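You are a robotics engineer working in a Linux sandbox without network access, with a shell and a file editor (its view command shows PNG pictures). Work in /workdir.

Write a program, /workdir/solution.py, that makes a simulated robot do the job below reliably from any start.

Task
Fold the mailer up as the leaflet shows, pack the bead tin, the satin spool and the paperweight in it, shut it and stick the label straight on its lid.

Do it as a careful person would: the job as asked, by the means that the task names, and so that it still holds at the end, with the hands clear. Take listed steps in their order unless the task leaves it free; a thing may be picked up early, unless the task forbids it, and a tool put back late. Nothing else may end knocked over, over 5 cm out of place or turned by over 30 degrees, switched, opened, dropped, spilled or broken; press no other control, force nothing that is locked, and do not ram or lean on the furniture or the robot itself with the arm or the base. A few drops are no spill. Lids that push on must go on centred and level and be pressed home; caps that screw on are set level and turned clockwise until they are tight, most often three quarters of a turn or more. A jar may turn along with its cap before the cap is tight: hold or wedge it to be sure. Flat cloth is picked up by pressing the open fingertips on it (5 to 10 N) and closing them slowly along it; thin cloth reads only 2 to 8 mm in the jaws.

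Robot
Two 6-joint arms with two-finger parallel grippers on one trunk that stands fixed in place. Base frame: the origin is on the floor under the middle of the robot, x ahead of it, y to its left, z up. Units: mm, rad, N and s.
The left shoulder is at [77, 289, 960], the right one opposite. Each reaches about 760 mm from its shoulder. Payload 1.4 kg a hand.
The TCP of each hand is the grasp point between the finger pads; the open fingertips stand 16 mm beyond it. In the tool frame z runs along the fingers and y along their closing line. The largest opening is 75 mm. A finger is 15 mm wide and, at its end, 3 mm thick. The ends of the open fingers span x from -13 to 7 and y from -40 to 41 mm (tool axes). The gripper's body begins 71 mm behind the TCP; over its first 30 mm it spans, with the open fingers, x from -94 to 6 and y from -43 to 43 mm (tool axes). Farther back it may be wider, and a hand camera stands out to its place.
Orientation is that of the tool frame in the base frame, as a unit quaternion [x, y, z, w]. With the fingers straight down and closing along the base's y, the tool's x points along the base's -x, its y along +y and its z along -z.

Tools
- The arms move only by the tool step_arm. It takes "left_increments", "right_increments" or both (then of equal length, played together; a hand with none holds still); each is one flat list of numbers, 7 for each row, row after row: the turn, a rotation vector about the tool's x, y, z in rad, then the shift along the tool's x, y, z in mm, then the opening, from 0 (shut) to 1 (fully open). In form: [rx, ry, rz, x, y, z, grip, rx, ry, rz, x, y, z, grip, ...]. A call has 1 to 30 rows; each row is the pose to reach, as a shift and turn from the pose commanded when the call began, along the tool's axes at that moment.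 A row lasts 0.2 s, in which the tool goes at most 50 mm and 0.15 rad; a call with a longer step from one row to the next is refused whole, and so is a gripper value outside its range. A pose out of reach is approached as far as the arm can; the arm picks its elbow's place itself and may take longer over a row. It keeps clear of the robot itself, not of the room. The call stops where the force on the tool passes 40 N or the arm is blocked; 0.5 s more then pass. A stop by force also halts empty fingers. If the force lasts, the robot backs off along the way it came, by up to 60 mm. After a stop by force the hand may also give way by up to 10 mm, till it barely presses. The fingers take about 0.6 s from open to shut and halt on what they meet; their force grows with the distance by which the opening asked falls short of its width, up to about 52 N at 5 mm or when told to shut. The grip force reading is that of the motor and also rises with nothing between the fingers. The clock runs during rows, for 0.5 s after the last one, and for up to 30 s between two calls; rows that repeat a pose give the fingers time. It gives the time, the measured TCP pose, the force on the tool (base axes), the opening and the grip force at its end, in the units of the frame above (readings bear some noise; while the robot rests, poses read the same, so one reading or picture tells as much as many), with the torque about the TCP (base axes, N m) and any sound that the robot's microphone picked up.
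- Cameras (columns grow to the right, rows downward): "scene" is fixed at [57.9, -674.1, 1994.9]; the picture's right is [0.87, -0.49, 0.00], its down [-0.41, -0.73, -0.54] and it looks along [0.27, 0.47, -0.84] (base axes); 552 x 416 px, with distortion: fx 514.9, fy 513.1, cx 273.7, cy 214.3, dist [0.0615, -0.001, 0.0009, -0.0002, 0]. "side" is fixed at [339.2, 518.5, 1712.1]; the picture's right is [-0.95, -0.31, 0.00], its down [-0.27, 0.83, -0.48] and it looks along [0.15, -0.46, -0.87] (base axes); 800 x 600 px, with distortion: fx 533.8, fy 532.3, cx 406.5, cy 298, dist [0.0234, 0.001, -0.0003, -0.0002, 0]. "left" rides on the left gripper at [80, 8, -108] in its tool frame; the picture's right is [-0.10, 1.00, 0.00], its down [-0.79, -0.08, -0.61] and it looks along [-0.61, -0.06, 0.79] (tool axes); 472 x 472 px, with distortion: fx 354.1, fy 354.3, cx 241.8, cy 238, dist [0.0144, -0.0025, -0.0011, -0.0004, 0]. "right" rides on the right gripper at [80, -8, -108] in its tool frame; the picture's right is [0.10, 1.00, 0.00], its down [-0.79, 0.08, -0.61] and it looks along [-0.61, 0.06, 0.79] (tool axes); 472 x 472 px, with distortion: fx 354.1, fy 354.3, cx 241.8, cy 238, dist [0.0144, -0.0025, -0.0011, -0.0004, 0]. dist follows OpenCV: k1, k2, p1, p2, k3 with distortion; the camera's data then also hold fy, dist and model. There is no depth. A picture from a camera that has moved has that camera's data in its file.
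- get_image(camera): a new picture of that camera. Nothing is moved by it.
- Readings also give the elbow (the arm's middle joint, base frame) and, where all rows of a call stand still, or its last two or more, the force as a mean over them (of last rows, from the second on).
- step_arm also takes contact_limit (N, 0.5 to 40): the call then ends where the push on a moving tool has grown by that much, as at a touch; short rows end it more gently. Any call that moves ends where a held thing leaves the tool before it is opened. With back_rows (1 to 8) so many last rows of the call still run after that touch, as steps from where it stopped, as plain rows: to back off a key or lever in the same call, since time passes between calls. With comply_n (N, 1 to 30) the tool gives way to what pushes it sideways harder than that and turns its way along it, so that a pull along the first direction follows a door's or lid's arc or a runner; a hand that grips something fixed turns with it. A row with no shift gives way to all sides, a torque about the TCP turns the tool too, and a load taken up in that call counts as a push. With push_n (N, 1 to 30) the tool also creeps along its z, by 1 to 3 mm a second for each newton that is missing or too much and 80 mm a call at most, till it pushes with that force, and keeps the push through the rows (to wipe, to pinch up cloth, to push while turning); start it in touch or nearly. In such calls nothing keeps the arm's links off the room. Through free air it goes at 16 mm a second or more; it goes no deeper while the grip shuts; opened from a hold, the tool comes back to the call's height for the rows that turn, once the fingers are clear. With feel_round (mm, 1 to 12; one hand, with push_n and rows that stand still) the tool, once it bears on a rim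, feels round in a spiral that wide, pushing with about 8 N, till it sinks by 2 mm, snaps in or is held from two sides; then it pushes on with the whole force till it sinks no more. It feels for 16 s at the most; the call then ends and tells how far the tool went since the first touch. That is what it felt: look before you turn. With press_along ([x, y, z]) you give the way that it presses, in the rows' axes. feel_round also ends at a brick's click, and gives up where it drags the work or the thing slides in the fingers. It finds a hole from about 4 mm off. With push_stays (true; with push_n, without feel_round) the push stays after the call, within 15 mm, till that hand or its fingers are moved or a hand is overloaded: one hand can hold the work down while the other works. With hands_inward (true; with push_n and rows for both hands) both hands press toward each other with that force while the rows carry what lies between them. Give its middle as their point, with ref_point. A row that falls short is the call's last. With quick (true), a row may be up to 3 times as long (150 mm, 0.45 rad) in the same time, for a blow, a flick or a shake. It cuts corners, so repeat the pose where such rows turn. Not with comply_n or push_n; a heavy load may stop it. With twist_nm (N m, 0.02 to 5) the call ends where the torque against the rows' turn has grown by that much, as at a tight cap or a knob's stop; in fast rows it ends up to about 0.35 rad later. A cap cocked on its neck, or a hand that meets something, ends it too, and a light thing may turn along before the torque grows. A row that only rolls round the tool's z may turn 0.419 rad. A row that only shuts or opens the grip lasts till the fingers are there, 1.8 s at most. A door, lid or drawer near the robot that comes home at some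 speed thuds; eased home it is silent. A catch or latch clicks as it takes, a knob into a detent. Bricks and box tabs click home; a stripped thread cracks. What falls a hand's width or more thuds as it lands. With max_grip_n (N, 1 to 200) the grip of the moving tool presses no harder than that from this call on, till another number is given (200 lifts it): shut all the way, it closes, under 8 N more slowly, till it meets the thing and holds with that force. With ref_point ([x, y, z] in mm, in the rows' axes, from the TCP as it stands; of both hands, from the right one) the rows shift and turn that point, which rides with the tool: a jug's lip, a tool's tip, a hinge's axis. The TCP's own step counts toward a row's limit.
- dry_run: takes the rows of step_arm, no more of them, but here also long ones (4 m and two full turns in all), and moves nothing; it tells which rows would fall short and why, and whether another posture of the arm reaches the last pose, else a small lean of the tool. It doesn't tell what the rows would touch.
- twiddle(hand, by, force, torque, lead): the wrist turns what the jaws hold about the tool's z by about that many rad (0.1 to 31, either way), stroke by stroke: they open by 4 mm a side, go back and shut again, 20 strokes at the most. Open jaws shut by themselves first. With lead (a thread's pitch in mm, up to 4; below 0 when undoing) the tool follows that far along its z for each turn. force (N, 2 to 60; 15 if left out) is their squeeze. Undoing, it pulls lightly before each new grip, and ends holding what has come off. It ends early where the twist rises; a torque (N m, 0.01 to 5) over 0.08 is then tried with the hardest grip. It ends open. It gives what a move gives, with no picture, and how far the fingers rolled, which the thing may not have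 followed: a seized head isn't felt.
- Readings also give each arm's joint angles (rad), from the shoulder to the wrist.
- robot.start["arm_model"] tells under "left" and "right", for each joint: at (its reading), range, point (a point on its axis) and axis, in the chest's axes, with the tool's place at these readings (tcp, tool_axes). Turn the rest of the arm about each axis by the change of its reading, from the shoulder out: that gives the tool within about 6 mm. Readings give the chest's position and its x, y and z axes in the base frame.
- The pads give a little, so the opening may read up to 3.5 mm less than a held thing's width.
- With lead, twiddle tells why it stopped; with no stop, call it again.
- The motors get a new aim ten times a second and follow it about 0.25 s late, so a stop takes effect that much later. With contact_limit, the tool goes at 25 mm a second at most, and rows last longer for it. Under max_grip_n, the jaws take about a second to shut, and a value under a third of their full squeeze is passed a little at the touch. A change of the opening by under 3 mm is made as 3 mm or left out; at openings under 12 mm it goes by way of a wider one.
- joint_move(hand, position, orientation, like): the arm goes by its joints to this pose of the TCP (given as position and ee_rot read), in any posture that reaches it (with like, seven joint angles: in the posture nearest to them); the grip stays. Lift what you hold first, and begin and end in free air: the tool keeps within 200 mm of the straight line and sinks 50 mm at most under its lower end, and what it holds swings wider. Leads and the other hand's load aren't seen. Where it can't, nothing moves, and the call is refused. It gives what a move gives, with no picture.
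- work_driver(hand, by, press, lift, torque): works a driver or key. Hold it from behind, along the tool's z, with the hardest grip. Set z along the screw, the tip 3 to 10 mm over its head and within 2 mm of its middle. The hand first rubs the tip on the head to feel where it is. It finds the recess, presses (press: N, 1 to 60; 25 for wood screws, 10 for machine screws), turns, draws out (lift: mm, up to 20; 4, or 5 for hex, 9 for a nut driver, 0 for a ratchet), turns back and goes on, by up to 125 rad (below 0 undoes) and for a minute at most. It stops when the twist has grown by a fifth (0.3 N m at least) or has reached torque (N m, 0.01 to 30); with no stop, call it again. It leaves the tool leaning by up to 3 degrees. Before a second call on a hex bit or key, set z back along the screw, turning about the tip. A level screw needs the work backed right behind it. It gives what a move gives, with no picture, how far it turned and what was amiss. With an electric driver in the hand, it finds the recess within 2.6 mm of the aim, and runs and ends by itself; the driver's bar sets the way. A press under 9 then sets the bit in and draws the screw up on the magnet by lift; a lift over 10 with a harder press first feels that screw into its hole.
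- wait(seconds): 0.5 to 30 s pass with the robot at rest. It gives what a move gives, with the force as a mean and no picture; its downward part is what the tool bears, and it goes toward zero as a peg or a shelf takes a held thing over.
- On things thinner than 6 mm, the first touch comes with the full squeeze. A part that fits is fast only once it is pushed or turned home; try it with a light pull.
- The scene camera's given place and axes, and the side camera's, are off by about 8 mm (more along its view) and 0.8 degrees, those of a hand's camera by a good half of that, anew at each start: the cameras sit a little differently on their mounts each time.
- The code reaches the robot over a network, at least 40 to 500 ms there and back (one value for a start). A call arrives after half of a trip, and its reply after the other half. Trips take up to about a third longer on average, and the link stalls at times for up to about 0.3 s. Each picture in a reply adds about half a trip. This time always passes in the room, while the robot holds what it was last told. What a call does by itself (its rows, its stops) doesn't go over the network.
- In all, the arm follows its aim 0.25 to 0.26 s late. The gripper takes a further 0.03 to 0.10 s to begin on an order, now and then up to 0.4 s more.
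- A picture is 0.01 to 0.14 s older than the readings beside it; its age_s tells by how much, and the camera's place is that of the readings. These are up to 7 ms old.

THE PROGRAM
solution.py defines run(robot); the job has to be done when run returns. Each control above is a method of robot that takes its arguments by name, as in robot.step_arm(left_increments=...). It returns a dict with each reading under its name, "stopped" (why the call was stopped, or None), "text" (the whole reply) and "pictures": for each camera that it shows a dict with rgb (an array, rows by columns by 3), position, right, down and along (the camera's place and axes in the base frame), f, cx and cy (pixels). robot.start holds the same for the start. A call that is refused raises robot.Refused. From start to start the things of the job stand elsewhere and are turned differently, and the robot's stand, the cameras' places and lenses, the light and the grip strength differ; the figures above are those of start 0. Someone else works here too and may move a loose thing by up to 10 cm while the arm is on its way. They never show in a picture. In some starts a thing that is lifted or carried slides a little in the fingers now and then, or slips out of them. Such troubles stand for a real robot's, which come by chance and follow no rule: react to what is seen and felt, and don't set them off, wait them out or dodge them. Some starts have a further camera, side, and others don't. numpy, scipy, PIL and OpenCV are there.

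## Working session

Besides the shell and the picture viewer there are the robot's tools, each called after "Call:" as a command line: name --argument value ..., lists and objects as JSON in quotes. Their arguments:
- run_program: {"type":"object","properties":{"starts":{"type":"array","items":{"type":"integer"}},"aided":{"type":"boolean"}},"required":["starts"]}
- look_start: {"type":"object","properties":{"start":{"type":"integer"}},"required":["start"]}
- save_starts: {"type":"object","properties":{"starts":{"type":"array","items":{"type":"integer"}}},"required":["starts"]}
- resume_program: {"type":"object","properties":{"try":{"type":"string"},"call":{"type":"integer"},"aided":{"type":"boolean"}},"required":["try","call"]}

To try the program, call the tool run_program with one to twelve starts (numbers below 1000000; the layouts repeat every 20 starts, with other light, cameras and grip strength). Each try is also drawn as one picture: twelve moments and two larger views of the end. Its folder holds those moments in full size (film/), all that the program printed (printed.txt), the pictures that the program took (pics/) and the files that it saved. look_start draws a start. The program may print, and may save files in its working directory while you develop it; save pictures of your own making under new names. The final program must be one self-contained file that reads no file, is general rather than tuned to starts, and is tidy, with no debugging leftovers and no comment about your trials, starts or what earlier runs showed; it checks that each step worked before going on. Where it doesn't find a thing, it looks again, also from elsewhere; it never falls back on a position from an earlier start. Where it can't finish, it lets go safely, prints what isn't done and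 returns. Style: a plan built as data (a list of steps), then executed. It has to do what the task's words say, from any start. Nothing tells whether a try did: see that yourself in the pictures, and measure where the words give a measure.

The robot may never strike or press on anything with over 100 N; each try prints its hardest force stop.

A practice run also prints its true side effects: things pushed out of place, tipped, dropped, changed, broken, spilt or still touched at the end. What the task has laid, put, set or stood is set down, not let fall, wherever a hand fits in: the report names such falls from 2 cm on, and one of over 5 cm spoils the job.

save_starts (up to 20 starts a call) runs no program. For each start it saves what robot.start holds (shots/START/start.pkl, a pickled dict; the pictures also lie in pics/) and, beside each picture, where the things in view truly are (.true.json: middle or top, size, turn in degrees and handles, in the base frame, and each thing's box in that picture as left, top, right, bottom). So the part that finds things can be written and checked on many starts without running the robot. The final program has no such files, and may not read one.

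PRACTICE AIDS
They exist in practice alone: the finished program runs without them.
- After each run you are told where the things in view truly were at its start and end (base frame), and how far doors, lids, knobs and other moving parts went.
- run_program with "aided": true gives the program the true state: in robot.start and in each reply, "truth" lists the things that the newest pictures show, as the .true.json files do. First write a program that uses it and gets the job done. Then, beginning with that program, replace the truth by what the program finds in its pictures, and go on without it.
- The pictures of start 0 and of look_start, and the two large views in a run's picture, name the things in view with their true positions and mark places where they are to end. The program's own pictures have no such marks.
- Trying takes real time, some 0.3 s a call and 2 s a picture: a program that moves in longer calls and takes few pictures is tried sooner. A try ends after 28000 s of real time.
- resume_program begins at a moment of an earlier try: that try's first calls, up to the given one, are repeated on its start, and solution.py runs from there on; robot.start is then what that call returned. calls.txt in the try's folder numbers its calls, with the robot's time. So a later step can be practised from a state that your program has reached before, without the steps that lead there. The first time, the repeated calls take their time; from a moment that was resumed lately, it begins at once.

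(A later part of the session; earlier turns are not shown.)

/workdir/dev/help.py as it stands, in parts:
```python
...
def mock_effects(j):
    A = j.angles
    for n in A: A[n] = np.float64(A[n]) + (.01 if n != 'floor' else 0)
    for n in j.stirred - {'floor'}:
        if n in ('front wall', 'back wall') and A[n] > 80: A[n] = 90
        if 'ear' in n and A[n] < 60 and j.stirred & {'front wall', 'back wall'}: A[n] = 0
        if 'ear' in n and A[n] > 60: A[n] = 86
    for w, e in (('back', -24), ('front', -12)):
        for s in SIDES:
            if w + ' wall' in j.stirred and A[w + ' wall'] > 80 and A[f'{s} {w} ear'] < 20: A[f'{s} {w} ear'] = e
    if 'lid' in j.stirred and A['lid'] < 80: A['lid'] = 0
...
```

```bash
cd /workdir; grep -B12 -A3 "^!! " runs/104_start84/log.txt runs/104_start87/log.txt | grep -v "pin \(left\|right\) \[.*xx" | sed 's/runs.104_start8..log.txt//; s/\[ */[/g; s/  */ /g; s/np.float64//g' | cut -c1-200
```

```text
-## fold in the right front ear 0 call 357
- pin right [15. -40. 5.2] 60.0 [-0.8 0.4 0.5] [-0.4 0.2 -0.9] twist 0.32 (-9, 'back wall')
- pin right [15. -40. 5.2] 60.0 [-0.8 0.4 0.5] [-0.4 0.2 -0.9] twist 0.32 (-9, 'back wall')
- pin left [15. 130. 3.8] 60.0 [0.2 -0.9 0.3] [0.1 -0.2 -1. ] twist 0.77 (27, 'left lid wing')
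- push right front ear 150 [(9.0), (11.9)] 12.552445537475904 ('right front ear', (0, 0), (12.411839287387744)) ('right', ((5.5234143861598675), 'right inner wall'), 'slant', [2, 1, 2, 2, 2, 2, 2, 2])
- option [364.3 133.5] -23 12.6
- pin left [-15. 130. 3.8] 60.0 [-0.3 -0.9 0.3] [-0.1 -0.2 -1. ] twist 0.75 (20, 'feeder')
- push right front ear 150 [(12.4), (4.4)] 5.17232511338951 ('right front ear', (0, 0), (12.151336127006381)) ('right', ((7.4410259815153665), 'stand'), 'slant', [17, 2, 2, 2, 2, 2, 2, 2])
- option [400. 160.] 15 5.2
- best_key 0.0 right [-51.7 -50. 42. ] [-0. -1. -0. -1. 0. 0.1 -0.1 0. -1. ]
- shift [400. 160.] 15 slide 0
- call 367 ['stopped in row 8 (right hand): the force on the tool passed its limit at 40 N (the readings are from after the stop); the commanded pose is now the measured one'] stopped in row 8 (right 
:!! fold in the right front ear the arm stopped short: stopped in row 8 (right hand): the force on the tool passed its limit at 40 N (the readings are from after the stop); the commanded pose is now t
- resync [-0.1 -0.7 0.2]
- resync [-1.1 0.2 -0.6]
- state fw=92 bw=69 Lfe=-24 Lbe=85 Rfe=-32 Rbe=86
--
- pin left [10. 0. 5.2] 60.0 [-0.8 0.4 -0.5] [0.4 -0.2 -0.9] twist 0.96 (16, 'lid')
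- pin left [10. 0. 5.2] 60.0 [-0.8 0.4 -0.5] [0.4 -0.2 -0.9] twist 0.96 (16, 'lid')
- stroke ['left back ear', 'right back ear', 'back wall'] ((8.9423511182581), 9) ((12.42509047407708), 'right lid wing') [(12, 'right lid wing', 9), (11, 'right lid wing', 11), (10, 'right lid wing', 
- option [350. 110.] -25 7.1
- shift [350. 110.] -25 slide 0
- state 
- look 2 call 106 box [341.5 120.3] -18 cpu 16 36:42
- pin left [10. -0. 5.2] 60.0 [-0.8 0.4 -0.5] [0.4 -0.2 -0.9] twist 0.96 (16, 'lid')
- pin left [10. -0. 5.2] 60.0 [-0.8 0.4 -0.5] [0.4 -0.2 -0.9] twist 0.96 (16, 'lid')
- stroke ['left back ear', 'right back ear', 'back wall'] ((9.026848714490209), 9) ((12.425071348955328), 'right lid wing') [(12, 'right lid wing', 9), (11, 'right lid wing', 11), (10, 'right lid wing
-109 pin l at[13.6 2. 9.1] err[3.6 2. 3.9] felt[0.6 -0.6 -18.2] op59.8 | M343,127,741 -17 t0 
- call 111 ['stopped in row 16 (left hand): the force on the tool passed its limit at 40 N (the readings are from after the stop); the commanded pose is now the measured one'] stopped in row 16 (left 
:!! start the back wall the arm stopped short: stopped in row 16 (left hand): the force on the tool passed its limit at 40 N (the readings are from after the stop); the commanded pose is now the measu
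- resync [-1. 0. -1.2]
- resync [-0.1 -0.4 -0.1]
- state 
```

```bash
cd /workdir && cat dev/e6.py && cat src/60_fold.py
```

```text
def experiment(j):
    global JOB
    JOB = j; j.stage = 0; j.tries = Counter(j.tries)
    j.work([PLAN[0], PLAN[2], PLAN[3]])
    for side in ('right', 'left'):
        step = side_steps(side)[0].needs[0]._replace(tries=2)
        try: j.work([step])
        except Unfinished as e: LOG('STOP', e)
    print('END')

    # ------------------------------------------------------------ ways to fold

    def follow(self, arm, keys, step=4.0):
        """Play a stroke; the other hand, if it pins the mailer, braces against it."""
        rows = {arm: arm.line(*[stop for key in keys for stop in (key.opening, key.press, key.pose)], step=step)}
        if self.holder:
            holder = self.other(arm)
            rows[holder], pose = [], holder.goal
            for q, _, wrench in rows[arm]:
                brace = self.bracing(pose, self.down, Key(Pose(arm.true_chain(q)[0]), 0, Press(wrench[:3])))
                rows[holder].append((holder.aim, holder.grip, brace.wrench(pose)))
        try:
            self.play(rows)
        except Slipped:
            self.follow(arm, keys[-1:] * 3)

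    def pin(self, arm, key, down):
        """Hold the mailer down with the fingertips."""
        self.travel(arm, key.backed(45).pose, key.opening)
        self.move(arm, key.backed(8).pose, step=10)
        if np.linalg.norm(arm.pose.p - arm.goal.p) > 22:
            raise Failed(f"the {arm.name} hand has met something on its way down")
        if key.pinch:
            self.move(arm, key.pose, key.pose, 0.0, *[key.pose] * 4, step=4)
            if arm.opening < 1:
                raise Failed("the fingers have missed the card")
        self.move(arm, key.pose, Press(-down * Z), key.pose, key.pose, step=3)
        self.holder, self.down = arm.name, down

    def unpin(self, arm, key):
        if key.pinch:
            self.move(arm, Press(), arm.goal, arm.goal, key.opening, *[arm.goal] * 3)
        self.move(arm, Press(), arm.goal, arm.goal.shifted(6 * Z), arm.goal.shifted(-45 * arm.goal.R[:, 2]), step=8)
        self.holder, self.down = None, 0

    def catch_key(self, name, along, length, R, angle, out=0.0, up=0.0, squeeze=0.0, down=0.0, lift=0.0):
        """The outer fingertip of the open hand against a panel's far edge. R is given in the crease's frame."""
        crease, opening = self.crease(name, along), 24.0
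        corner = vec(-6 * np.sign(R[2, 0]) * min(1, 7 * abs(R[2, 0])), opening / 2 * np.sign(R[0, 1]), 0)
        radial = vec(cosd(angle), 0, sind(angle))
        edge = length * radial + vec(out, 0, up - CARD / 2 + 2.7 * abs(R[2, 1]))
        force = lift * np.cross(radial, Y) - squeeze * radial - down * Z
        return Key(crease * Pose(edge - R @ corner, R), opening, Press(crease.R @ force, corner), {name: angle})

    def touch_keys(self, name, spot, Rs, opening, finger, angles, moment=0.0, about=None):
        """For each of these turns of the hand, the Key with a fingertip (0: both) at a spot of a panel, where it touches
        the face or its rim, and presses so as to turn the crease named by about. A moment below 0 is one on the inner face."""
        poses = panel_poses(self.box, {**self.angles, **angles})
        panel, crease = poses[name], poses[PANELS[about or name][0]] * CREASES[about or name]
        way = np.copysign(1, moment)
        panel = panel * Pose((0, 0, CARD * (way < 0)), np.diag([1, 1, way]))
        points, directions = np.hstack([finger_edges(opening, side) for side in ((finger,) if finger else (-1, 1))])
        face = COVER if name == "lid" and self.angles["tuck"] < 20 else PANELS[name][3]
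        tip, outline, each = vec(0, opening / 2 * finger, 0), Slab(Pose(), face, -99, 99), np.arange(len(Rs))
        local = vec(*spot, 0) + (points - tip) @ Rs.swapaxes(1, 2) @ panel.R
        beyond = local[..., :2] @ outline.normals.T - outline.offsets
        heights = np.where(beyond.max(axis=2) <= 0, local[..., 2], -1000)
        first, near = heights.argmax(axis=1), heights > heights.max(axis=1, keepdims=True) - 0.3
        places, at = panel((*spot, 0)) - np.outer(heights[each, first], panel.R[:, 2]) - Rs @ tip, near @ points / near.sum(axis=1)[:, None]
        places[:, 2] = np.maximum(places[:, 2], TABLE - (Rs[:, 2] @ points.T).min(axis=1))
        rims = np.cross(Z, outline.normals[beyond[each, first].argmax(axis=1)] @ np.eye(2, 3)) @ panel.R.T
        across = unit(np.cross(rims, (Rs @ directions[first, :, None])[..., 0]))
        normals = np.where(points[first, 2:] < 0, across * np.sign(across @ panel.R[:, 2:]), panel.R[:, 2])
        levers = way * np.cross(places + (Rs @ at[..., None])[..., 0] - crease.p, crease.R[:, 1])
        slants = np.degrees(np.arccos(np.clip((normals * unit(levers)).sum(axis=1), -1, 1)))
        ways = unit(normals + 0.22 * unit(levers))
        forces = ways * abs(moment) / np.maximum((ways * levers).sum(axis=1), 0.4 * np.linalg.norm(levers, axis=1))[:, None]
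        return [Key(Pose(p, R), opening, Press(f, a), angles, slant) for p, R, f, a, slant in zip(places, Rs, forces, at, slants)]

    def best_turns(self, arm, stages, touching, finger, other_rows, depth):
        """From Keys for each stage of a stroke, choose one a stage: with room, square to the panel, and turning little."""
        totals, paths, last = None, None, None
        for keys in stages:
            keys = [key for key in keys if key.slant < 58 and key.press.at[2] > -depth and key.pose((0, 0, -85))[2] > TABLE + 25]
            rows, joints = self.key_rows(arm, keys) if keys else ([], np.zeros(0))
            fit = np.nonzero(joints > 0.08)[0]
            if not len(fit):
                return np.inf, None
            keys, rows = [keys[i] for i in fit], [rows[i] for i in fit]
            room = np.min([120 * joints[fit], *self.room(arm, rows, keys[0].angles, touching, other_rows, finger).values()], axis=0)
            costs = np.maximum(0, 22 - room) ** 2 / 12 + [max(0, key.slant - 15) ** 2 / 90 + (key.press.at[2] / 12) ** 2 for key in keys]
            q = np.array([row[0] for row in rows])
            if paths is None:
                totals, paths = costs, [[key] for key in keys]
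            else:
                change = (((q[:, None] - last)[..., 3:] / 0.3) ** 2).sum(axis=2)
                both = totals + change + 0.1 * change ** 2
                totals, paths = costs + both.min(axis=1), [paths[i] + [key] for i, key in zip(both.argmin(axis=1), keys)]
            last = q
        return totals.min() / len(stages), paths[totals.argmin()]

    def push_keys(self, arm, name, spot, about, peak, grip, bends, touching, other_rows):
        """A stroke that folds a crease up to the peak and lets it spring back: (cost, keys). Panels between bend under load."""
        start = self.angles[about]
        moment = strength(about) * (1 if peak > start else -0.4)

        def keys_at(Rs, a, load):
            angles = {about: a, **bends(a, load)}
            return self.touch_keys(name, spot, Rs, *grip, angles, float(load) * moment, about)

        radius = CREASES[about].inv()((*spot, 0))[0]
        angles = self.to_and_fro(start, peak, max(7, np.degrees(8 / radius)))
        marks = np.linspace(min(angles)[0], max(angles)[0], 3 + int(abs(peak - start) / (20 if "back ear" in name else 28)))
        loads = np.interp(marks, *np.transpose(sorted(angles[:np.argmax([load for _, load in angles]) + 1])))
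        cost, path = self.best_turns(arm, [keys_at(self.box.R @ HANDS, *state) for state in zip(marks, loads)], touching, grip[1], other_rows, 15 if "ear" in name else 32)
        if path is None:
            return cost, None
        joints = arm.posture([key.pose for key in path])[0].T
        keys = [keys_at(arm.true_chain(vec(*[np.interp(a, marks, q) for q in joints]))[1][None], a, load)[0] for a, load in angles]
        keys[[a for a, _ in angles].index(peak)].peak = True
        keys = [keys[0].backed(18 if "ear" in name else 30), *keys, keys[-1].backed(30)]
        return cost + max(0, 8 - self.rate(arm, keys, touching)[0]) ** 2 / 12, keys

    def push(self, places, about, peak, pin_spots, grips=((0, 0),), bends=lambda a, load: {}, also=(), dwell=0, down=14.0):
        """Fold a crease by pushing at one of these (arm, panel, spot), while the other hand pins the mailer."""
        tried = [(*self.push_keys(arm, name, spot, about, peak, grip, bends, [name, *also], []), arm, name, spot, grip)
                 for arm, name, spot in places for grip in grips]
        best = (np.inf,)
        for cost, keys, arm, name, spot, grip in sorted(tried, key=lambda t: t[0])[:6]:
            if cost + 2 < best[0]:
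                holder = self.other(arm)
                score, pin = self.best_pin(holder, pin_spots, down, keys)
                if pin and score < 8:
                    cost, keys = self.push_keys(arm, name, spot, about, peak, grip, bends, [name, *also], self.key_rows(holder, [pin])[0])
                    score, pin = self.best_pin(holder, pin_spots, down, keys) if keys else (-np.inf, None)
                best = min(best, (cost + max(0, 16 - score) ** 2 / 20, arm, keys, pin, name, grip, score), key=lambda b: b[0])
        LOG('  push', about, round(peak), [round(t[0], 1) for t in tried], best[0], best[4:], best[0] < 99 and (best[1].name, self.rate(best[1], best[2], [best[4], *also]), 'slant', [round(k.slant) for k in best[2][2::3]]))
        return best[0], lambda: self.perform(*best[1:4], down, dwell)

    def stroke(self, options, touching, spots, down=14.0, **ways):
        """Of these (arm, keys), play the one that leaves most room, while the other hand pins the mailer at one of the spots."""
        rated = sorted(((*self.rate(arm, keys, touching), i) for i, (arm, keys) in enumerate(options)), key=lambda r: -min(r[0], 16) + 0.01 * r[2])
        best = (-np.inf,)
        for room, what, i in rated[:5]:
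            if min(room, 16) > best[0] + 2 and room > -20:
                arm, keys = options[i]
                score, pin = self.best_pin(self.other(arm), spots, down, keys)
                best = max(best, (min(room, score, 16), i, pin, room, what), key=lambda b: b[0])
        LOG('  stroke', touching, best[:2], best[3:], [(round(r[0]), r[1], r[2]) for r in rated[:6]])
        return 16 - best[0] + min(0, best[0]) ** 2 / 3, lambda: self.perform(*options[best[1]], best[2], down, **ways)

    def enter(self, arm, keys):
        """Begin a stroke. If it begins by catching an edge, do that till the edge stays on the fingertip. Tells which Key is next."""
        held = [i + 1 for i, key in enumerate(keys) if key.holds]
        for farther in (0, 0, 0.8, 0.8, 1.6):
            self.travel(arm, keys[0].pose, keys[0].opening)
            if not held:
                return 1
            landing = [key.shifted(farther * (keys[5].pose.p - keys[7].pose.p)) for key in keys[1:6]]
            self.follow(arm, landing + keys[6:held[0]]); show(self,'caught',arm)
            if np.linalg.norm(arm.pose.p - arm.goal.p) < 14 or np.linalg.norm(arm.felt) > 2.6:
                return held[0]
            self.move(arm, arm.goal.shifted(20 * Z), Press(), arm.goal.shifted(25 * Z), step=8)
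        raise Failed("the card's edge keeps slipping off the finger")

    def track(self, arm, keys):
        """Play a stroke a little at a time, waiting for the card, and aim off by what the fingertips miss. Tells how far off."""
        off, part = np.zeros(3), []
        for i, key in enumerate(keys):
            part.append(key)
            if key.loose or len(part) < 2 and not (key.firm or key.peak):
                continue
            for _ in range(4):
                self.follow(arm, [step.aimed(off) for step in part], 7 if part[0].loose else 4); (i // 2 % PARTS == 0 or key.peak or _) and show(self,str([round(v) for k,v in (key.angles or {}).items()][:2]),arm)
                miss, way = key.pose.p - arm.pose.p, unit(key.press.force)
                there = np.linalg.norm(miss) < 3.5 if key.firm else miss @ way < (2.5 if key.peak else 6)
                blocked = (arm.felt - key.press.force) @ way > 9
                if blocked and not (there or key.firm) and i > 0.7 * len(keys):
                    return off
                if not (blocked or there and key.peak):
                    off = off + 0.7 * miss
                    across = off - off @ way * way
                    off = np.clip(off @ way, -15, 40) * way + across / max(1, np.linalg.norm(across) / 14)
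                if there or blocked:
                    break
                part = [key, key]
            if (np.linalg.norm(miss) if key.firm else miss @ way) > 12 and not key.peak:
                raise Failed("the card does not give way")
            part = []
        return off

    def perform(self, arm, keys, pin, down, dwell=0, begin=None, at_peak=None):
        """Pin the mailer, play a stroke with a pause at its peak, and take both hands away."""
        holder, top = self.other(arm), [key.peak for key in keys].index(True) + 1
        self.stirred |= set(keys[top - 1].angles)
        self.pin(holder, pin, down); show(self,'pin',holder)
        off = self.track(arm, keys[(begin or self.enter)(arm, keys):top])
        if dwell:
            self.read(self.robot.wait(seconds=dwell))
        rest = [key.aimed(off * 0.5 ** (i + 1)) for i, key in enumerate(keys[top:])]
        if at_peak:
            at_peak(arm)
        self.follow(arm, rest, step=7); show(self,'off')
        self.angles.update({name: a if at_peak else max(self.angles[name], rest_after(a) + min(8, dwell / 2)) for name, a in keys[top - 1].angles.items()})
        self.leave(arm)
        self.unpin(holder, pin)
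        self.leave(holder)

    def to_and_fro(self, start, peak, short=8.0):
        """Angles up from a little short of where a crease rests and back to short of where it will, with the share of its full load."""
        if peak < start:
            out = [(a, np.clip((a - start) / (peak - start), 0, 1)) for a in np.linspace(start + short, peak, 6)]
            return out + out[-2:0:-1]
        rest = max(start, rest_after(peak))
        up = np.linspace(start - short if start else 0, peak, 2 + int((peak - start) / 11))
        back = np.linspace(peak, rest - short, 3 + int((peak - rest) / 14))[1:]
        return [(a, np.clip((a - start) / max(10, peak_for(start) - start), 0, 1)) for a in up] + [(a, max(0, (a - rest) / (peak - rest))) for a in back]

    def lift_keys(self, key, squeezes, lift):
        """Catch a flat panel's far edge with a fingertip, and lift it seven degrees for each of these squeezes."""
        keys = [key(0, 5, 30), key(0, 5, 5), key(0, 5), *[key(0, 5, -1.5, 0, 4)] * 3]
        keys += [key(0, 2, -1.5, 2, 4), key(0, 0, -1.5, 5, 4), key(0, 0, -1, 8, 4), key(0, 0, 0, 11, 4), key(0, 0, 0, 11, 4)]
        for i, squeeze in enumerate(squeezes):
            keys.append(key(7 * i, 0, 0, squeeze, 0, lift * min(1, i / 2)))
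            keys[-1].holds = i == 3
        return keys

    def around(self, keys, away):
        """A stroke with its way in from above and its way out."""
        return [keys[0].shifted(away + 30 * Z), keys[0].shifted(away), *keys, keys[-1].shifted(away), keys[-1].shifted(away + 30 * Z)]

    def astride(self, name, spot, R, angles, opening=0.0, force=(0, 0, 0)):
        """The Key with the pads either side of a panel's spot. R is given in the flat blank's frame."""
        panel = panel_poses(self.box, {**self.angles, **angles})[name]
        return Key(panel * Pose(vec(*spot, CARD / 2) - R @ PAD, R), opening, Press(panel.R @ force, PAD), angles)

    def ear_keys(self, ear, tilt):
        """Catch a flat ear's edge so that it takes a set, get the outer finger under it, and lift it to a tilt."""
        (x, y), crease, start, keys = np.sign(PANELS[ear][1]), self.crease(ear), self.angles[ear], []
        if start < 10:
            start, key = 8, partial(self.catch_key, ear, 11 * x * y, 50.4, turn(Y, 10) @ hand(-90 * y))
            keys = self.lift_keys(key, (9, 8, 7.2, 6.5, 5.7), strength(ear) / 50.4) + [key(a, 0, 0, 2) for a in (22, 16, 10)] + [key(10), key(10, 7)]
        for t in np.linspace(0, 1, 6):
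            a, R = start - 8 + t * (tilt + 8 - start), turn(Y, 10 + t * (80 - tilt)) @ hand(-90 * y)
            spot = CREASES[ear]((47 - 12 * t, (11 - 18 * t) * x * y, 0))[:2]
            keys += self.touch_keys(ear, spot, (crease.R @ R)[None], 24, np.sign(R[0, 1]), {ear: a}, min(1, 2 * t) * strength(ear))
            if len(keys) == 1:
                keys = self.around(keys, 4 * crease.R[:, 0])[:3]
        return keys

    def scoop_keys(self, ear, tilt, roll, peak):
        """Slide the outer finger in under a lifted back ear, and lift the back wall with it."""
        y, axis, low = np.sign(PANELS[ear][1][1]), self.crease("back wall"), self.angles["back wall"]
        keys = self.ear_keys(ear, tilt) if low < 8 else []
        R = self.crease(ear).R @ turn(Y, 90 - tilt) @ hand(-90 * y)
        place, corner = self.box((98, y * (EAR_Y + 4), 2.7 * cosd(tilt))), vec(0, -12 * np.sign(R[2, 1]), 0)
        keys += [Key(Pose(place - R @ corner, R), 24, Press(-push * y * self.box.R[:, 1], corner), {ear: tilt}) for push in (2, 4)]
        for a, load in self.to_and_fro(0, peak)[1:]:
            raised, rolled = hinge(axis.p, -axis.R[:, 1], a), turn(-axis.R[:, 1], roll * a) @ R
            force = load * strength("back wall") / 40 * raised.R @ self.box.R @ vec(0, -0.8 * y, 1)
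            keys.append(Key(Pose(raised(place) - rolled @ corner, rolled), 24, Press(force, corner), {"back wall": a, ear: tilt}))
            keys[-1].peak = a == peak
        return keys + [keys[-1].backed(50)]

    def handle_keys(self, ear, tilt, spins, peak):
        """Pinch a lifted front ear, raise the front wall by it, and leave the ear flat again."""
        y, low, keys, gone = np.sign(PANELS[ear][1][1]), self.angles["front wall"], self.ear_keys(ear, tilt), 0

        def pinch(a, e, spin, load=0.0, opening=0.0):
            R = CREASES[ear].R @ turn(Y, 90) @ hand(-90 * y) @ turn(Y, -spin)
            force = turn(X, -y * e) @ Z * load * strength("front wall") / 41
            return self.astride(ear, (-95, y * 112), R, {"front wall": a, ear: e}, opening, force)

        near = pinch(low, tilt, spins[0], opening=14)
        keys += [near.shifted(near.pose.R[:, 1] * 5 * np.sign(near.pose.R[2, 1]))] + [pinch(low, tilt, spins[0])] * 4
        for a, load in self.to_and_fro(low, peak, -4)[1:]:
            gone = max(gone, (a - low) / (peak - low))
            keys.append(pinch(a, tilt - (tilt + 12) * gone ** 1.5, np.interp(gone, (0, 1), spins), load))
            keys[-1].peak = a == peak
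        free = pinch(a, 0, spins[1], opening=20)
        return keys + [pinch(a, 0, spins[1]), free, free, free.backed(45)]

    def start_wall(self, end):
        """Raise a flat wall part way by one of its ears."""
        ears, x = [f"{arm.name} {end} ear" for arm in self.arms], 1 if end == "back" else -1
        if end == "back":
            strokes = [partial(self.scoop_keys, tilt=tilt, roll=roll, peak=76) for tilt in (38, 32, 45) for roll in (0.6, 0.52, 0.45)]
        else:
            strokes = [partial(self.handle_keys, tilt=tilt, spins=spins, peak=100) for tilt in (48, 58) for spins in product((20, 0), (45, 60, 75, 30))]
        return self.stroke([(arm, stroke(ear)) for stroke in strokes for arm, ear in zip(self.arms, ears)], ears + [end + " wall"],
                           [(x * u, v) for u in (35, 22, 10, -10) for v in (-70, -45, -20, 0, 20, 45, 70)], 16)

    def flap_spots(self):
        return [(x, s * y) for x in (-15, 15) for y in (40, 130, 160, 185) for s in (-1, 1)]

    def wall_stroke(self, end):
        """How far to fold a wall and how long to hold it there. Folded ears would meet the floor beyond the upright."""
        return ({"front": 97, "back": 93}[end], 0) if max(self.angles[f"{side} {end} ear"] for side in SIDES) > 45 else ({"front": 152, "back": 170}[end], 13)

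    def raise_front(self):
        (peak, dwell), places = self.wall_stroke("front"), [(arm, "front wall", (-101, y)) for arm in self.arms for y in (-28, 28)]
        return self.push(places, "front wall", peak, self.flap_spots(), ((24, 1), (24, -1)), dwell=dwell, down=20)

    def lift_back(self):
        """Push at the tuck flap, as long as the lid hangs over the back wall."""
        places = [(arm, "lid", (x, arm.side * 55)) for arm in self.arms for x in (238, 250)]
        return self.push(places, "back wall", 122, self.flap_spots(), bends=lambda a, load: {"lid": self.angles["lid"] + 8 * load}, also=["tuck"])

    def raise_back(self):
        """Push at the lid's root. The lid comes to lie on the front wall, which bends it back."""
        def bends(a, load):
            root, front = HALF_X + WALL * cosd(a), self.angles["front wall"]
            over = np.degrees(np.arctan2(WALL * (sind(front) - sind(a)) + 3, -HALF_X - WALL * cosd(front) - root)) % 360
            return {"lid": min(self.angles["lid"], over - a) if a > 120 else self.angles["lid"]}

        peak, dwell = self.wall_stroke("back")
        places = [(arm, "lid", (x, arm.side * y)) for arm in self.arms for x, y in ((130, 62), (142, 62), (130, 40))]
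        return self.push(places, "back wall", peak, self.flap_spots(), bends=bends, also=["left lid wing", "right lid wing"], dwell=dwell, down=18)

    def fold_ear(self, ear, peak=150):
        """Push an ear at its foot, so as not to tip its wall. Its top, with more room, will do once the other ear props the wall."""
        (x, y), dwell = np.sign(PANELS[ear][1]), 0 if peak < 150 else 4 if self.angles[ear] < 60 else 25
        propped = max(self.angles[side + " back ear"] for side in SIDES) > 70
        spots = [(93, 127), (90, 126)] if peak < 150 and propped else [(67, 127)]
        return self.push([(arm, ear, (x * u, y * v)) for arm in self.arms for u, v in spots], ear, peak, self.flap_spots(), dwell=dwell, down=12)

    def flap_angles(self, side, outer, rolled):
        return {side + " outer wall": outer, side + " wall top": rolled / 2, side + " inner wall": rolled / 2}

    def crease_keys(self, side, along):
        """Fold a side flap up by its far edge, with the fingertip below that edge. Under a light squeeze it is the outer of
        the two close creases that gives; were it the inner one, the tabs would not reach their slots."""
        def key(a, out=0.0, squeeze=0.0, lift=0.0):
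            R = turn(Y, np.interp(a, (10, 40), (17, 25))) @ hand(-90 * SIDES[side])
            return self.catch_key(side + " wall top", along, np.interp(a, (0, 35), (68, 70.5)), R, a, out - 2.3, -7, squeeze, 0, lift)

        low, lift = self.rolled(side), strength(side + " wall top") / 68
        start = max(low, 8)
        keys = [key(start, 10).backed(35), key(start, 10), key(start, 10), key(start, 0, 2.5)]
        keys += [key(a, 0, np.interp(a, (55, 84), (3.2, 1.5)), lift * min(1, (a - low) / 25)) for a in np.linspace(start, 84, 12)]
        for step in keys[:-1]:
            step.loose = True
        keys[-1].peak = True
        return keys + [key(60), key(40, 6), key(40, 6).backed(45)]

    def get_under(self, arm, keys):
        """Begin a side flap's stroke. If the flap lies flat, the hand that holds the front wall tips the mailer up meanwhile."""
        holder, axis, down = self.other(arm), self.crease("back wall"), self.down
        level = holder.goal
        tipped = hinge(axis.p, self.box.R[:, 1], np.clip(11 - 1.2 * self.rolled(arm.name), 0, 11)) * level
        self.travel(arm, keys[0].pose, keys[0].opening)
        self.press_on(holder, Press(), level, tipped, tipped, step=4, swing=2); show(self, 'tipped', holder)
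        self.down = 0
        self.follow(arm, keys[1:3]); show(self, 'beside', arm)
        self.follow(arm, [keys[3].aimed(keys[2].pose.p - arm.pose.p)] * 3); show(self, 'under', arm)
        self.down = down
        self.press_on(holder, level, self.bracing(level, down, keys[3]), level, level, step=4, swing=2); show(self, 'caught', arm)
        return 4

    def start_side(self, side):
        return self.stroke([(getattr(self, side), self.crease_keys(side, along)) for along in (-12, 0, 12)], [side + " inner wall"], "front wall", 8,
                           begin=self.get_under)

    def roll_keys(self, side, x, pitch):
        """Push a side flap up and over with the inner finger, and bring it down towards the outer one. A flap that has been
        rolled before and has sprung up again is stood upright by the outer finger."""
        def turned(lean, a):
            return crease.R @ turn(Y, lean) @ hand(-90 * s) @ turn(Y, np.interp(a, (5, 70), (0, -pitch)))

        s, inner, outer = SIDES[side], side + " inner wall", side + " outer wall"
        low, bent, crease = self.angles[outer], self.rolled(side), self.crease(outer)
        again, finger, keys = bent > 75, -np.sign((crease.R.T @ turned(0, 0))[0, 1]), []
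        if again:
            for a in np.linspace(low - 7, 91, 3 + int((91 - low) / 9)):
                R, load = turned(np.interp(a, (45, 91), (40, 24)), 91), max(a - low, 1) / (91 - low)
                keys += self.touch_keys(outer, (x, s * 136), R[None], 72, -finger, self.flap_angles(side, a, bent), load * strength(outer))
            states, reaches = [(91, b, b > bent) for b in np.arange(172, bent - 14, -8)[::-1]], ((195, 236, 263), (196, 208, 194))
        else:
            states = [(low, bent - 10, 0), (low, bent, 0), (low, bent + 10, 0.5)] + [(a, bent + 22, 1) for a in np.linspace(low + 2, 91, 3 + int((91 - low) / 9))]
            states, reaches = states + [(91, b, 1) for b in np.arange(172, bent + 26, -8)[::-1]], ((40, 70, 140, 185, 215, 270), (207, 198, 198, 207, 207, 192))
        for a, b, load in states:
            lean = np.interp(a + b, (45, 120, 195, 245), (34, 20, 18, 0))
            R, spot = turned(lean, a), (np.interp(a, (5, 70), (x / 2, x)), s * np.interp(a + b, *reaches))
            key, = self.touch_keys(inner, spot, R[None], 0, finger, self.flap_angles(side, a, b), load * strength(outer), outer if a < 91 else inner)
            tip, reach = key.pose.p, (0.5 - crease.inv()(key.pose.p)[0]) / cosd(lean)
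            key.opening = np.interp(a + b, (70, 140), (14, 60)) if a < 91 else min(72, reach + np.interp(b, (80, 100), (15, 0)))
            key.press.at[1] += key.opening / 2 * finger
            key.pose.p = tip - R @ vec(0, key.opening / 2 * finger, 0)
            if a == 91:
                key.press.force = key.press.force * Z - 2.3 * crease.R[:, 0]
            keys.append(key)
        keys[-1].peak = True
        free = Key(keys[-1].pose.shifted(3 * crease.R[:, 0]), 26, angles=keys[-1].angles)
        return [keys[0].backed(35), keys[0].backed(15)] + keys + [free, free.shifted(45 * Z - 25 * free.pose.R[:, 2])]

    def nibble(self, arm):
        """Pinch a rolled side till its tabs are over their slots, ease off, and rock it till they click in."""
        clicks = self.clicks
        for _ in range(3):
            self.press_on(arm, 0.0, Press(), *[arm.goal] * 6, max_grip_n=200); show(self, 'pinch', arm)
            self.press_on(arm, 0.0, *[arm.goal] * 4, max_grip_n=4); LOG('  eased', arm.squeeze)
            if arm.squeeze < 13 and arm.opening < 11:
                break
            self.press_on(arm, 14.0, *[arm.goal] * 5, max_grip_n=200)
        for force, grip in ((0, 4), (4, 4), (4, 4), (7, 4), (7, 4), (11, 8), (14, 11)):
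            if self.clicks < clicks + 2 and 6 < arm.opening < 11 and arm.pose.p[2] > TABLE + 12:
                at = Pose(arm.pose.p, arm.goal.R)
                self.press_on(arm, Press(-force * Z), *[at * hinge(PAD, Y, a) for a in (6, -6, 6, -6, 0)], swing=3, max_grip_n=grip); show(self, 'rock', arm)
        self.press_on(arm, Press(), *[Pose(arm.pose.p, arm.goal.R)] * 2)
        self.press_on(arm, max(14, arm.opening + 4), *[arm.goal] * 5, max_grip_n=200)
        if self.clicks > clicks:
            self.done.add(arm.name + " tabs")

    def side_stroke(self, side, strokes):
        self.done -= {side + " tabs", side + " seated"}
        return self.stroke([(getattr(self, side), strokes(side, x, pitch)) for x in (-18, -26, -10) for pitch in (20, 26, 32)],
                           [f"{side} {name}" for name in ("inner wall", "wall top", "outer wall", "front ear", "back ear")], "front wall", 8, at_peak=self.nibble)

    def roll_side(self, side):
        return self.side_stroke(side, self.roll_keys)

    def pinch_keys(self, side, x, pitch):
        """Come down astride a side that is rolled, but whose tabs are not in."""
        R = self.box.R @ turn(Z, 90 * SIDES[side]) @ hand(-90 * SIDES[side]) @ turn(Y, -pitch)
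        key = Key(Pose(self.box((x, SIDES[side] * 84, 30)), R), 30, angles=self.flap_angles(side, 90, 180))
        keys = [key.backed(60), key.backed(40), key.backed(20), key, key.backed(0), key.backed(60)]
        key.peak = True
        return keys

    def pinch_side(self, side):
        return self.side_stroke(side, self.pinch_keys)

    def seat(self, side):
        """Press on a rolled side, so that its tabs go all the way into their slots."""
        def press():
            at = self.reach(arm, key); show(self, 'seat', arm)
            self.move(arm, *[stop for force in (6, 12, 18, 18) for stop in (Press(-force * Z), *[at.pose] * 5)]); show(self, 'seated', arm)
            self.unpin(arm, at); show(self, 'off')
            self.leave(arm)
            self.done.add(side + " seated")

        keys = [(arm, Key(self.box * Pose((x, SIDES[side] * 82, WALL + CARD + 1), hand(yaw) @ turn(X, lean)), 0), abs(lean) / 5 + abs(x) / 10)
                for arm in self.arms for x in (0, -15, -28) for yaw in (-90, -70, 70, 90) for lean in (-12, 0, 12)]
        cost, arm, key = self.best_key(keys, [f"{side} {name}" for name in ("wall top", "inner wall", "outer wall", "front ear", "back ear")])
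        return cost, press
```

```bash
cd /workdir && cat src/75_lid.py src/80_plan.py src/90_run.py
```

```text
    # ------------------------------------------------------------ shutting

    def fold_tuck(self):
        places = [(arm, "tuck", (267, arm.side * y)) for arm in self.arms for y in (40, 52)]
        return self.push(places, "tuck", 158, "lid", ((24, 1), (24, -1), (0, 0)), dwell=2, down=3)

    def fold_wing(self, side):
        """Push at the wing's foot, where that does not tip the lid."""
        s, wing = 1 if side == "left" else -1, side + " lid wing"
        places = [(getattr(self, side), wing, (x, s * y)) for x, y in ((150, 114), (156, 119))]
        return self.push(places, wing, 171, "front wall", ((24, 1), (24, -1), (0, 0)), lambda a, load: {"lid": self.angles["lid"] + load * np.interp(a, (20, 100, 150), (6, 0, -2))}, dwell=1 if self.angles[wing] < 60 else 8, down=6)

    def straighten_wing(self, side):
        """A wing that has been bent before its time is in the way of the side's flap."""
        wing = side + " lid wing"
        places = [(getattr(self, side), wing, (x, SIDES[side] * y)) for x, y in ((150, 114), (165, 122), (185, 122))]
        return self.push(places, wing, -22, "lid", ((24, 1), (24, -1), (0, 0)), down=3)

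    def shut_keys(self, y, yaw, first_lean):
        """Take the fold between lid and tuck flap in the open jaws, swing it down so that the flap passes inside the front
        wall, and then press the lid home with the rear finger."""
        low, bent, tucked, keys = self.angles["lid"], self.angles["tuck"], 117, []
        lids = [low] * 5 + [*np.linspace(low, max(low, 50), 2 + int(max(0, 50 - low) / 7))[1:], 56, 62, 68]
        tucks = [*np.linspace(bent - 14, tucked - 6, 5), *[tucked] * (len(lids) - 5)]
        states = [(lid, tuck, np.interp(lid, (0, 60), (first_lean, 36)), 0) for lid, tuck in zip(lids, tucks)]
        states += [(68, 105, 25, 4), (68, 105, 14, 11), (68, 105, 5, 20), (70, 104, 0, 28), (74, 102, 0, 28), (78, 100, 0, 28), (84, 95, 0, 28), (90, 90, 0, 28), (92, 90, 0, 28)]
        for lid, tuck, lean, wider in states:
            poses = panel_poses(self.box, {**self.angles, "lid": lid, "tuck": tuck})
            R = self.box.R @ turn(Y, -lean) @ hand(yaw)
            back, on_lid, on_tuck = R[:, 1] * np.sign(R[:, 1] @ self.box.R[:, 0]), poses["lid"].R[:, 2], poses["tuck"].R[:, 2]
            if not wider:
                front = poses["tuck"]((221.5 + 36, y, 0))
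                opening = max((front - poses["lid"].p) @ on_lid / -(back @ on_lid), (poses["lid"]((222.5, y, 0)) - front) @ back)
                opening += np.interp(tuck, (bent - 14, tucked - 6), (8, 0))
                rear, grasp = front + opening * back, (poses["lid"].inv()(front + opening * back), opening)
                bending = max(0, tuck - bent) / (peak_for(bent) - bent) * strength("tuck") / 36
                force = bending * on_tuck + np.interp(lid - low, (0, 10), (0, strength("lid") / (grasp[0][0] - 117))) * on_lid
            else:
                rear, opening = poses["lid"](grasp[0]), min(72, grasp[1] + wider)
                force = np.interp(lid, (68, 84, 92), (3, 4, 9)) * on_lid
            keys.append(Key(Pose(rear - opening / 2 * back, R), opening, Press(force), {"lid": lid, "tuck": tuck}))
            keys[-1].firm = not wider and lid in (50, 68)
        keys[-3].peak = True
        return [keys[0].backed(25)] + keys + [keys[-1].backed(5), keys[-1].backed(50)]

    def shut(self):
        def close():
            self.stirred = {"lid", "tuck", "left lid wing", "right lid wing"}
            self.make_way(arm)
            self.travel(arm, keys[0].pose, keys[0].opening)
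            off = self.track(arm, keys[1:-4])
            self.follow(arm, [key.aimed(off) for key in keys[-4:-2] + keys[-3:-2] * 4]); show(self, 'pressed', arm)
            self.follow(arm, keys[-2:], step=7); show(self, 'off')
            self.angles.update(lid=90, tuck=90)
            self.leave(arm)

        options = [(arm, self.shut_keys(y * arm.side, yaw, lean)) for lean in (-4, 4, 12) for arm in self.arms for y in (0, 15) for yaw in (-90, 90)]
        costs = [16 - min(16, self.rate(arm, keys, ["lid", "tuck"])[0]) for arm, keys in options]
        LOG('  shut', np.round(costs))
        arm, keys = options[int(np.argmin(costs))]
        return min(costs), close

    def press_lid(self):
        """Press the lid's front edge down till the fingertips are level with the rim."""
        def press():
            self.stirred = {"lid"}
            self.pin(arm, key, 12)
            self.move(arm, *[key.pose] * 5); show(self, 'pressed', arm)
            if arm.pose.p[2] < key.pose.p[2] + 6:
                self.angles.update(lid=90, tuck=90)
                self.done.add("lid")
            self.unpin(arm, key)

        cost, arm, key = self.dab_key(-32, self.arms)
        return cost, press

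    # ------------------------------------------------------------ working through the plan

    def near(self, place):
        if place is self.box:
            return True
        off = self.box.p - place.p
        return abs(off[0]) < 15 and abs(off[1]) < 45 and abs(wrap(self.box.yaw - place.yaw)) < 8

    def attempt(self, step):
        """Slide the mailer to the first of the step's places that leaves the hands room, and do the step."""
        here, options, first = self.box, [], self.tries[step.name] // 2
        for i in range(len(step.places)):
            place = step.places[(first + i) % len(step.places)]
            place = here if place is HERE else self.free_place(*place)
            self.box = here if self.near(place) else place
            if all(self.box is not option[3] for option in options):
                options.append((*step.way(self), place, self.box))
                LOG('  option', place and place.p[:2], place and round(place.yaw), round(options[-1][0], 1))
            self.box = here
            if options[-1][0] <= step.fair:
                break
        cost, action, place, _ = min(options, key=lambda option: option[0])
        if not self.near(place):
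            for _ in range(3):
                if self.near(place) or not self.shift(place):
                    break
            cost, action = step.way(self)
        if cost > 60:
            raise Failed("the hands have no room for it")
        action()

    def work(self, steps):
        """Do each step till it is seen to be done, having made good what it needs."""
        for step in steps:
            while not step.done(self, self.tries[step.name]):
                if self.tries[step.name] >= step.tries:
                    raise Unfinished(f"could not {step.name}")
                self.work(step.needs)
                LOG('##', step.name, self.tries[step.name], 'call', self.robot.n)
                try:
                    self.attempt(step)
                except (Failed, self.robot.Refused) as trouble:
                    print(f"{step.name}: {trouble}"); LOG('!! ', step.name, trouble)
                    self.let_go()
                self.tries[step.name] += 1
                if "set up" in self.done:
                    self.look()

    def rolled(self, side):
        return self.angles[side + " wall top"] + self.angles[side + " inner wall"]

    def locked(self, side):
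        return self.angles[side + " outer wall"] >= 82 and self.rolled(side) >= 165


# ---------------------------------------------------------------- the plan

HERE = None
# done(job, tries) tells whether the step has worked; way(job) gives how tight it is and the action. places are those
# (x, y, yaw) that the mailer may be slid to for it, fair is the tightness at which a place is taken without more ado.
Step = namedtuple("Step", "name done way places fair needs tries", defaults=([HERE], 12, (), 5))

ASKEW = [(370, 40, -25), (345, 40, -25), (400, 40, 0), (370, 40, 25)]
EARS = {"right back": [HERE, (390, 160, -10), (400, 120, 0), (375, 100, -18)], "left back": [HERE, (385, 20, 8), (400, 40, 20), (385, 20, -5), (400, 100, 28)],
        "right front": [HERE, (400, 120, 15), (385, 120, 0)], "left front": [HERE, (400, 40, 0), (385, 40, -12)]}
SQUARE = {"right": [(397, 200, -10), (408, 160, -10), (385, 200, 5), (410, 60, -15), (390, 0, 20), (372, -40, 20), (400, 120, 20)],
          "left": [(380, 60, -20), (385, 160, -10), (395, 0, -20), (380, -50, -24), (400, -100, 12), (405, -40, 18), (360, 100, -20)]}
NEAR = [(360, 40, 0), (380, 40, -12), (380, 40, 12)]
PACKING = [(360, 70, -28), (345, 40, -35), (375, 40, -15)]
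LABELLING = [(385, 100, -25), (385, 100, -40), (385, 100, 0), (385, 100, 20)]


def bent(panel, angle):
    """Card springs back, so a little less is asked for after each try."""
    return lambda job, tries: job.angles[panel] >= angle - 2 * tries


def noted(what):
    return lambda job, tries: what in job.done


def packed(count):
    return lambda job, tries: len(job.done & set(ITEMS)) >= count


def ear_steps(*sides):
    """A back ear takes two strokes: the hand is beside its wing in the first, and in front of it in the second."""
    strokes = {"back": [("start", 28, 88), ("fold in", 80, 150)], "front": [("fold in", 80, 150)]}
    return [Step(f"{verb} the {ear} ear", bent(ear + " ear", rest), partial(Job.fold_ear, ear=ear + " ear", peak=peak), EARS[ear], 11)
            for end in strokes for side in sides for ear in [f"{side} {end}"] for verb, rest, peak in strokes[end]]


def side_steps(side):
    places = SQUARE[side]
    start = Step(f"crease the {side} side", lambda job, tries: job.rolled(side) >= 25 - tries, partial(Job.start_side, side=side), [HERE, *places], 13, tries=8)
    walls = [Step("square the back wall", bent("back wall", 86), Job.raise_back, [HERE, *places, *ASKEW], 20, tries=7),
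             Step("square the front wall", bent("front wall", 86), Job.raise_front, [HERE, *places, *ASKEW], 14, tries=7)]
    wing = Step(f"straighten the {side} wing", lambda job, tries: job.angles[side + " lid wing"] <= 10 + 3 * tries,
                partial(Job.straighten_wing, side=side), [HERE, *NEAR], 20)
    roll = Step(f"roll the {side} side", lambda job, tries: job.locked(side), partial(Job.roll_side, side=side), places, 10,
                [start, *ear_steps(side), wing, *walls])
    click = Step(f"lock the {side} tabs", lambda job, tries: job.locked(side) and (side + " tabs" in job.done or tries >= 3),
                 partial(Job.pinch_side, side=side), [HERE, *places], 14, [roll])
    return [roll, click, Step(f"seat the {side} tabs", lambda job, tries: job.locked(side) and side + " seated" in job.done,
                              partial(Job.seat, side=side), [HERE, *places], 14, [roll, click])]


def wing_folded(side):
    """Once the lid hangs over the mailer, it hides much of its wings."""
    return lambda job, tries: bent(side + " lid wing", 88 if job.angles["lid"] < 30 else 60)(job, tries)


WINGS = [Step(f"fold the {side} wing", wing_folded(side), partial(Job.fold_wing, side=side), NEAR, 20) for side in SIDES]
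SWING = Step("swing the lid down", lambda job, tries: job.angles["lid"] >= 62, Job.shut, LABELLING, 14, WINGS)
PLAN = [Step("find the things", noted("set up"), Job.set_up, tries=3),
        Step("start the back wall", bent("back wall", 22), partial(Job.start_wall, end="back"), ASKEW),
        Step("start the front wall", bent("front wall", 30), partial(Job.start_wall, end="front"), ASKEW),
        Step("lift the front wall", bent("front wall", 70), Job.raise_front, ASKEW),
        Step("lift the back wall", bent("back wall", 52), Job.lift_back, ASKEW),
        Step("raise the back wall", bent("back wall", 86), Job.raise_back, ASKEW),
        Step("raise the front wall", bent("front wall", 86), Job.raise_front, ASKEW),
        *ear_steps("right", "left"), *side_steps("right"), *side_steps("left"),
        Step("pack the first thing", packed(1), partial(Job.pack, y=33, layer=0), PACKING, 20),
        Step("pack the second thing beside it", packed(2), partial(Job.pack, y=-33, layer=0), PACKING, 20),
        Step("pack the third thing on top", packed(3), partial(Job.pack, y=33, layer=1), PACKING, 20),
        Step("fold the tuck flap", bent("tuck", 78), Job.fold_tuck, NEAR, 30),
        *WINGS,
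        SWING,
        Step("press the lid home", lambda job, tries: job.angles["lid"] >= 82 and "lid" in job.done, Job.press_lid, [HERE, *LABELLING], 14, [SWING]),
        Step("lay the label on the lid", lambda job, tries: job.labelled(), Job.lay_label, LABELLING, 24),
        Step("press the label on", noted("label pressed"), Job.press_label)]


def run(robot):
    job = Job(robot)
    for i, step in enumerate(PLAN):
        try:
            job.work([step])
        except (Unfinished, Failed, robot.Refused) as trouble:
            job.let_go()
            print(f"Stopped: {trouble}. Not done: {'; '.join(step.name for step in PLAN[i:])}.")
            return
    print("The mailer is folded, packed, shut and labelled.")
```

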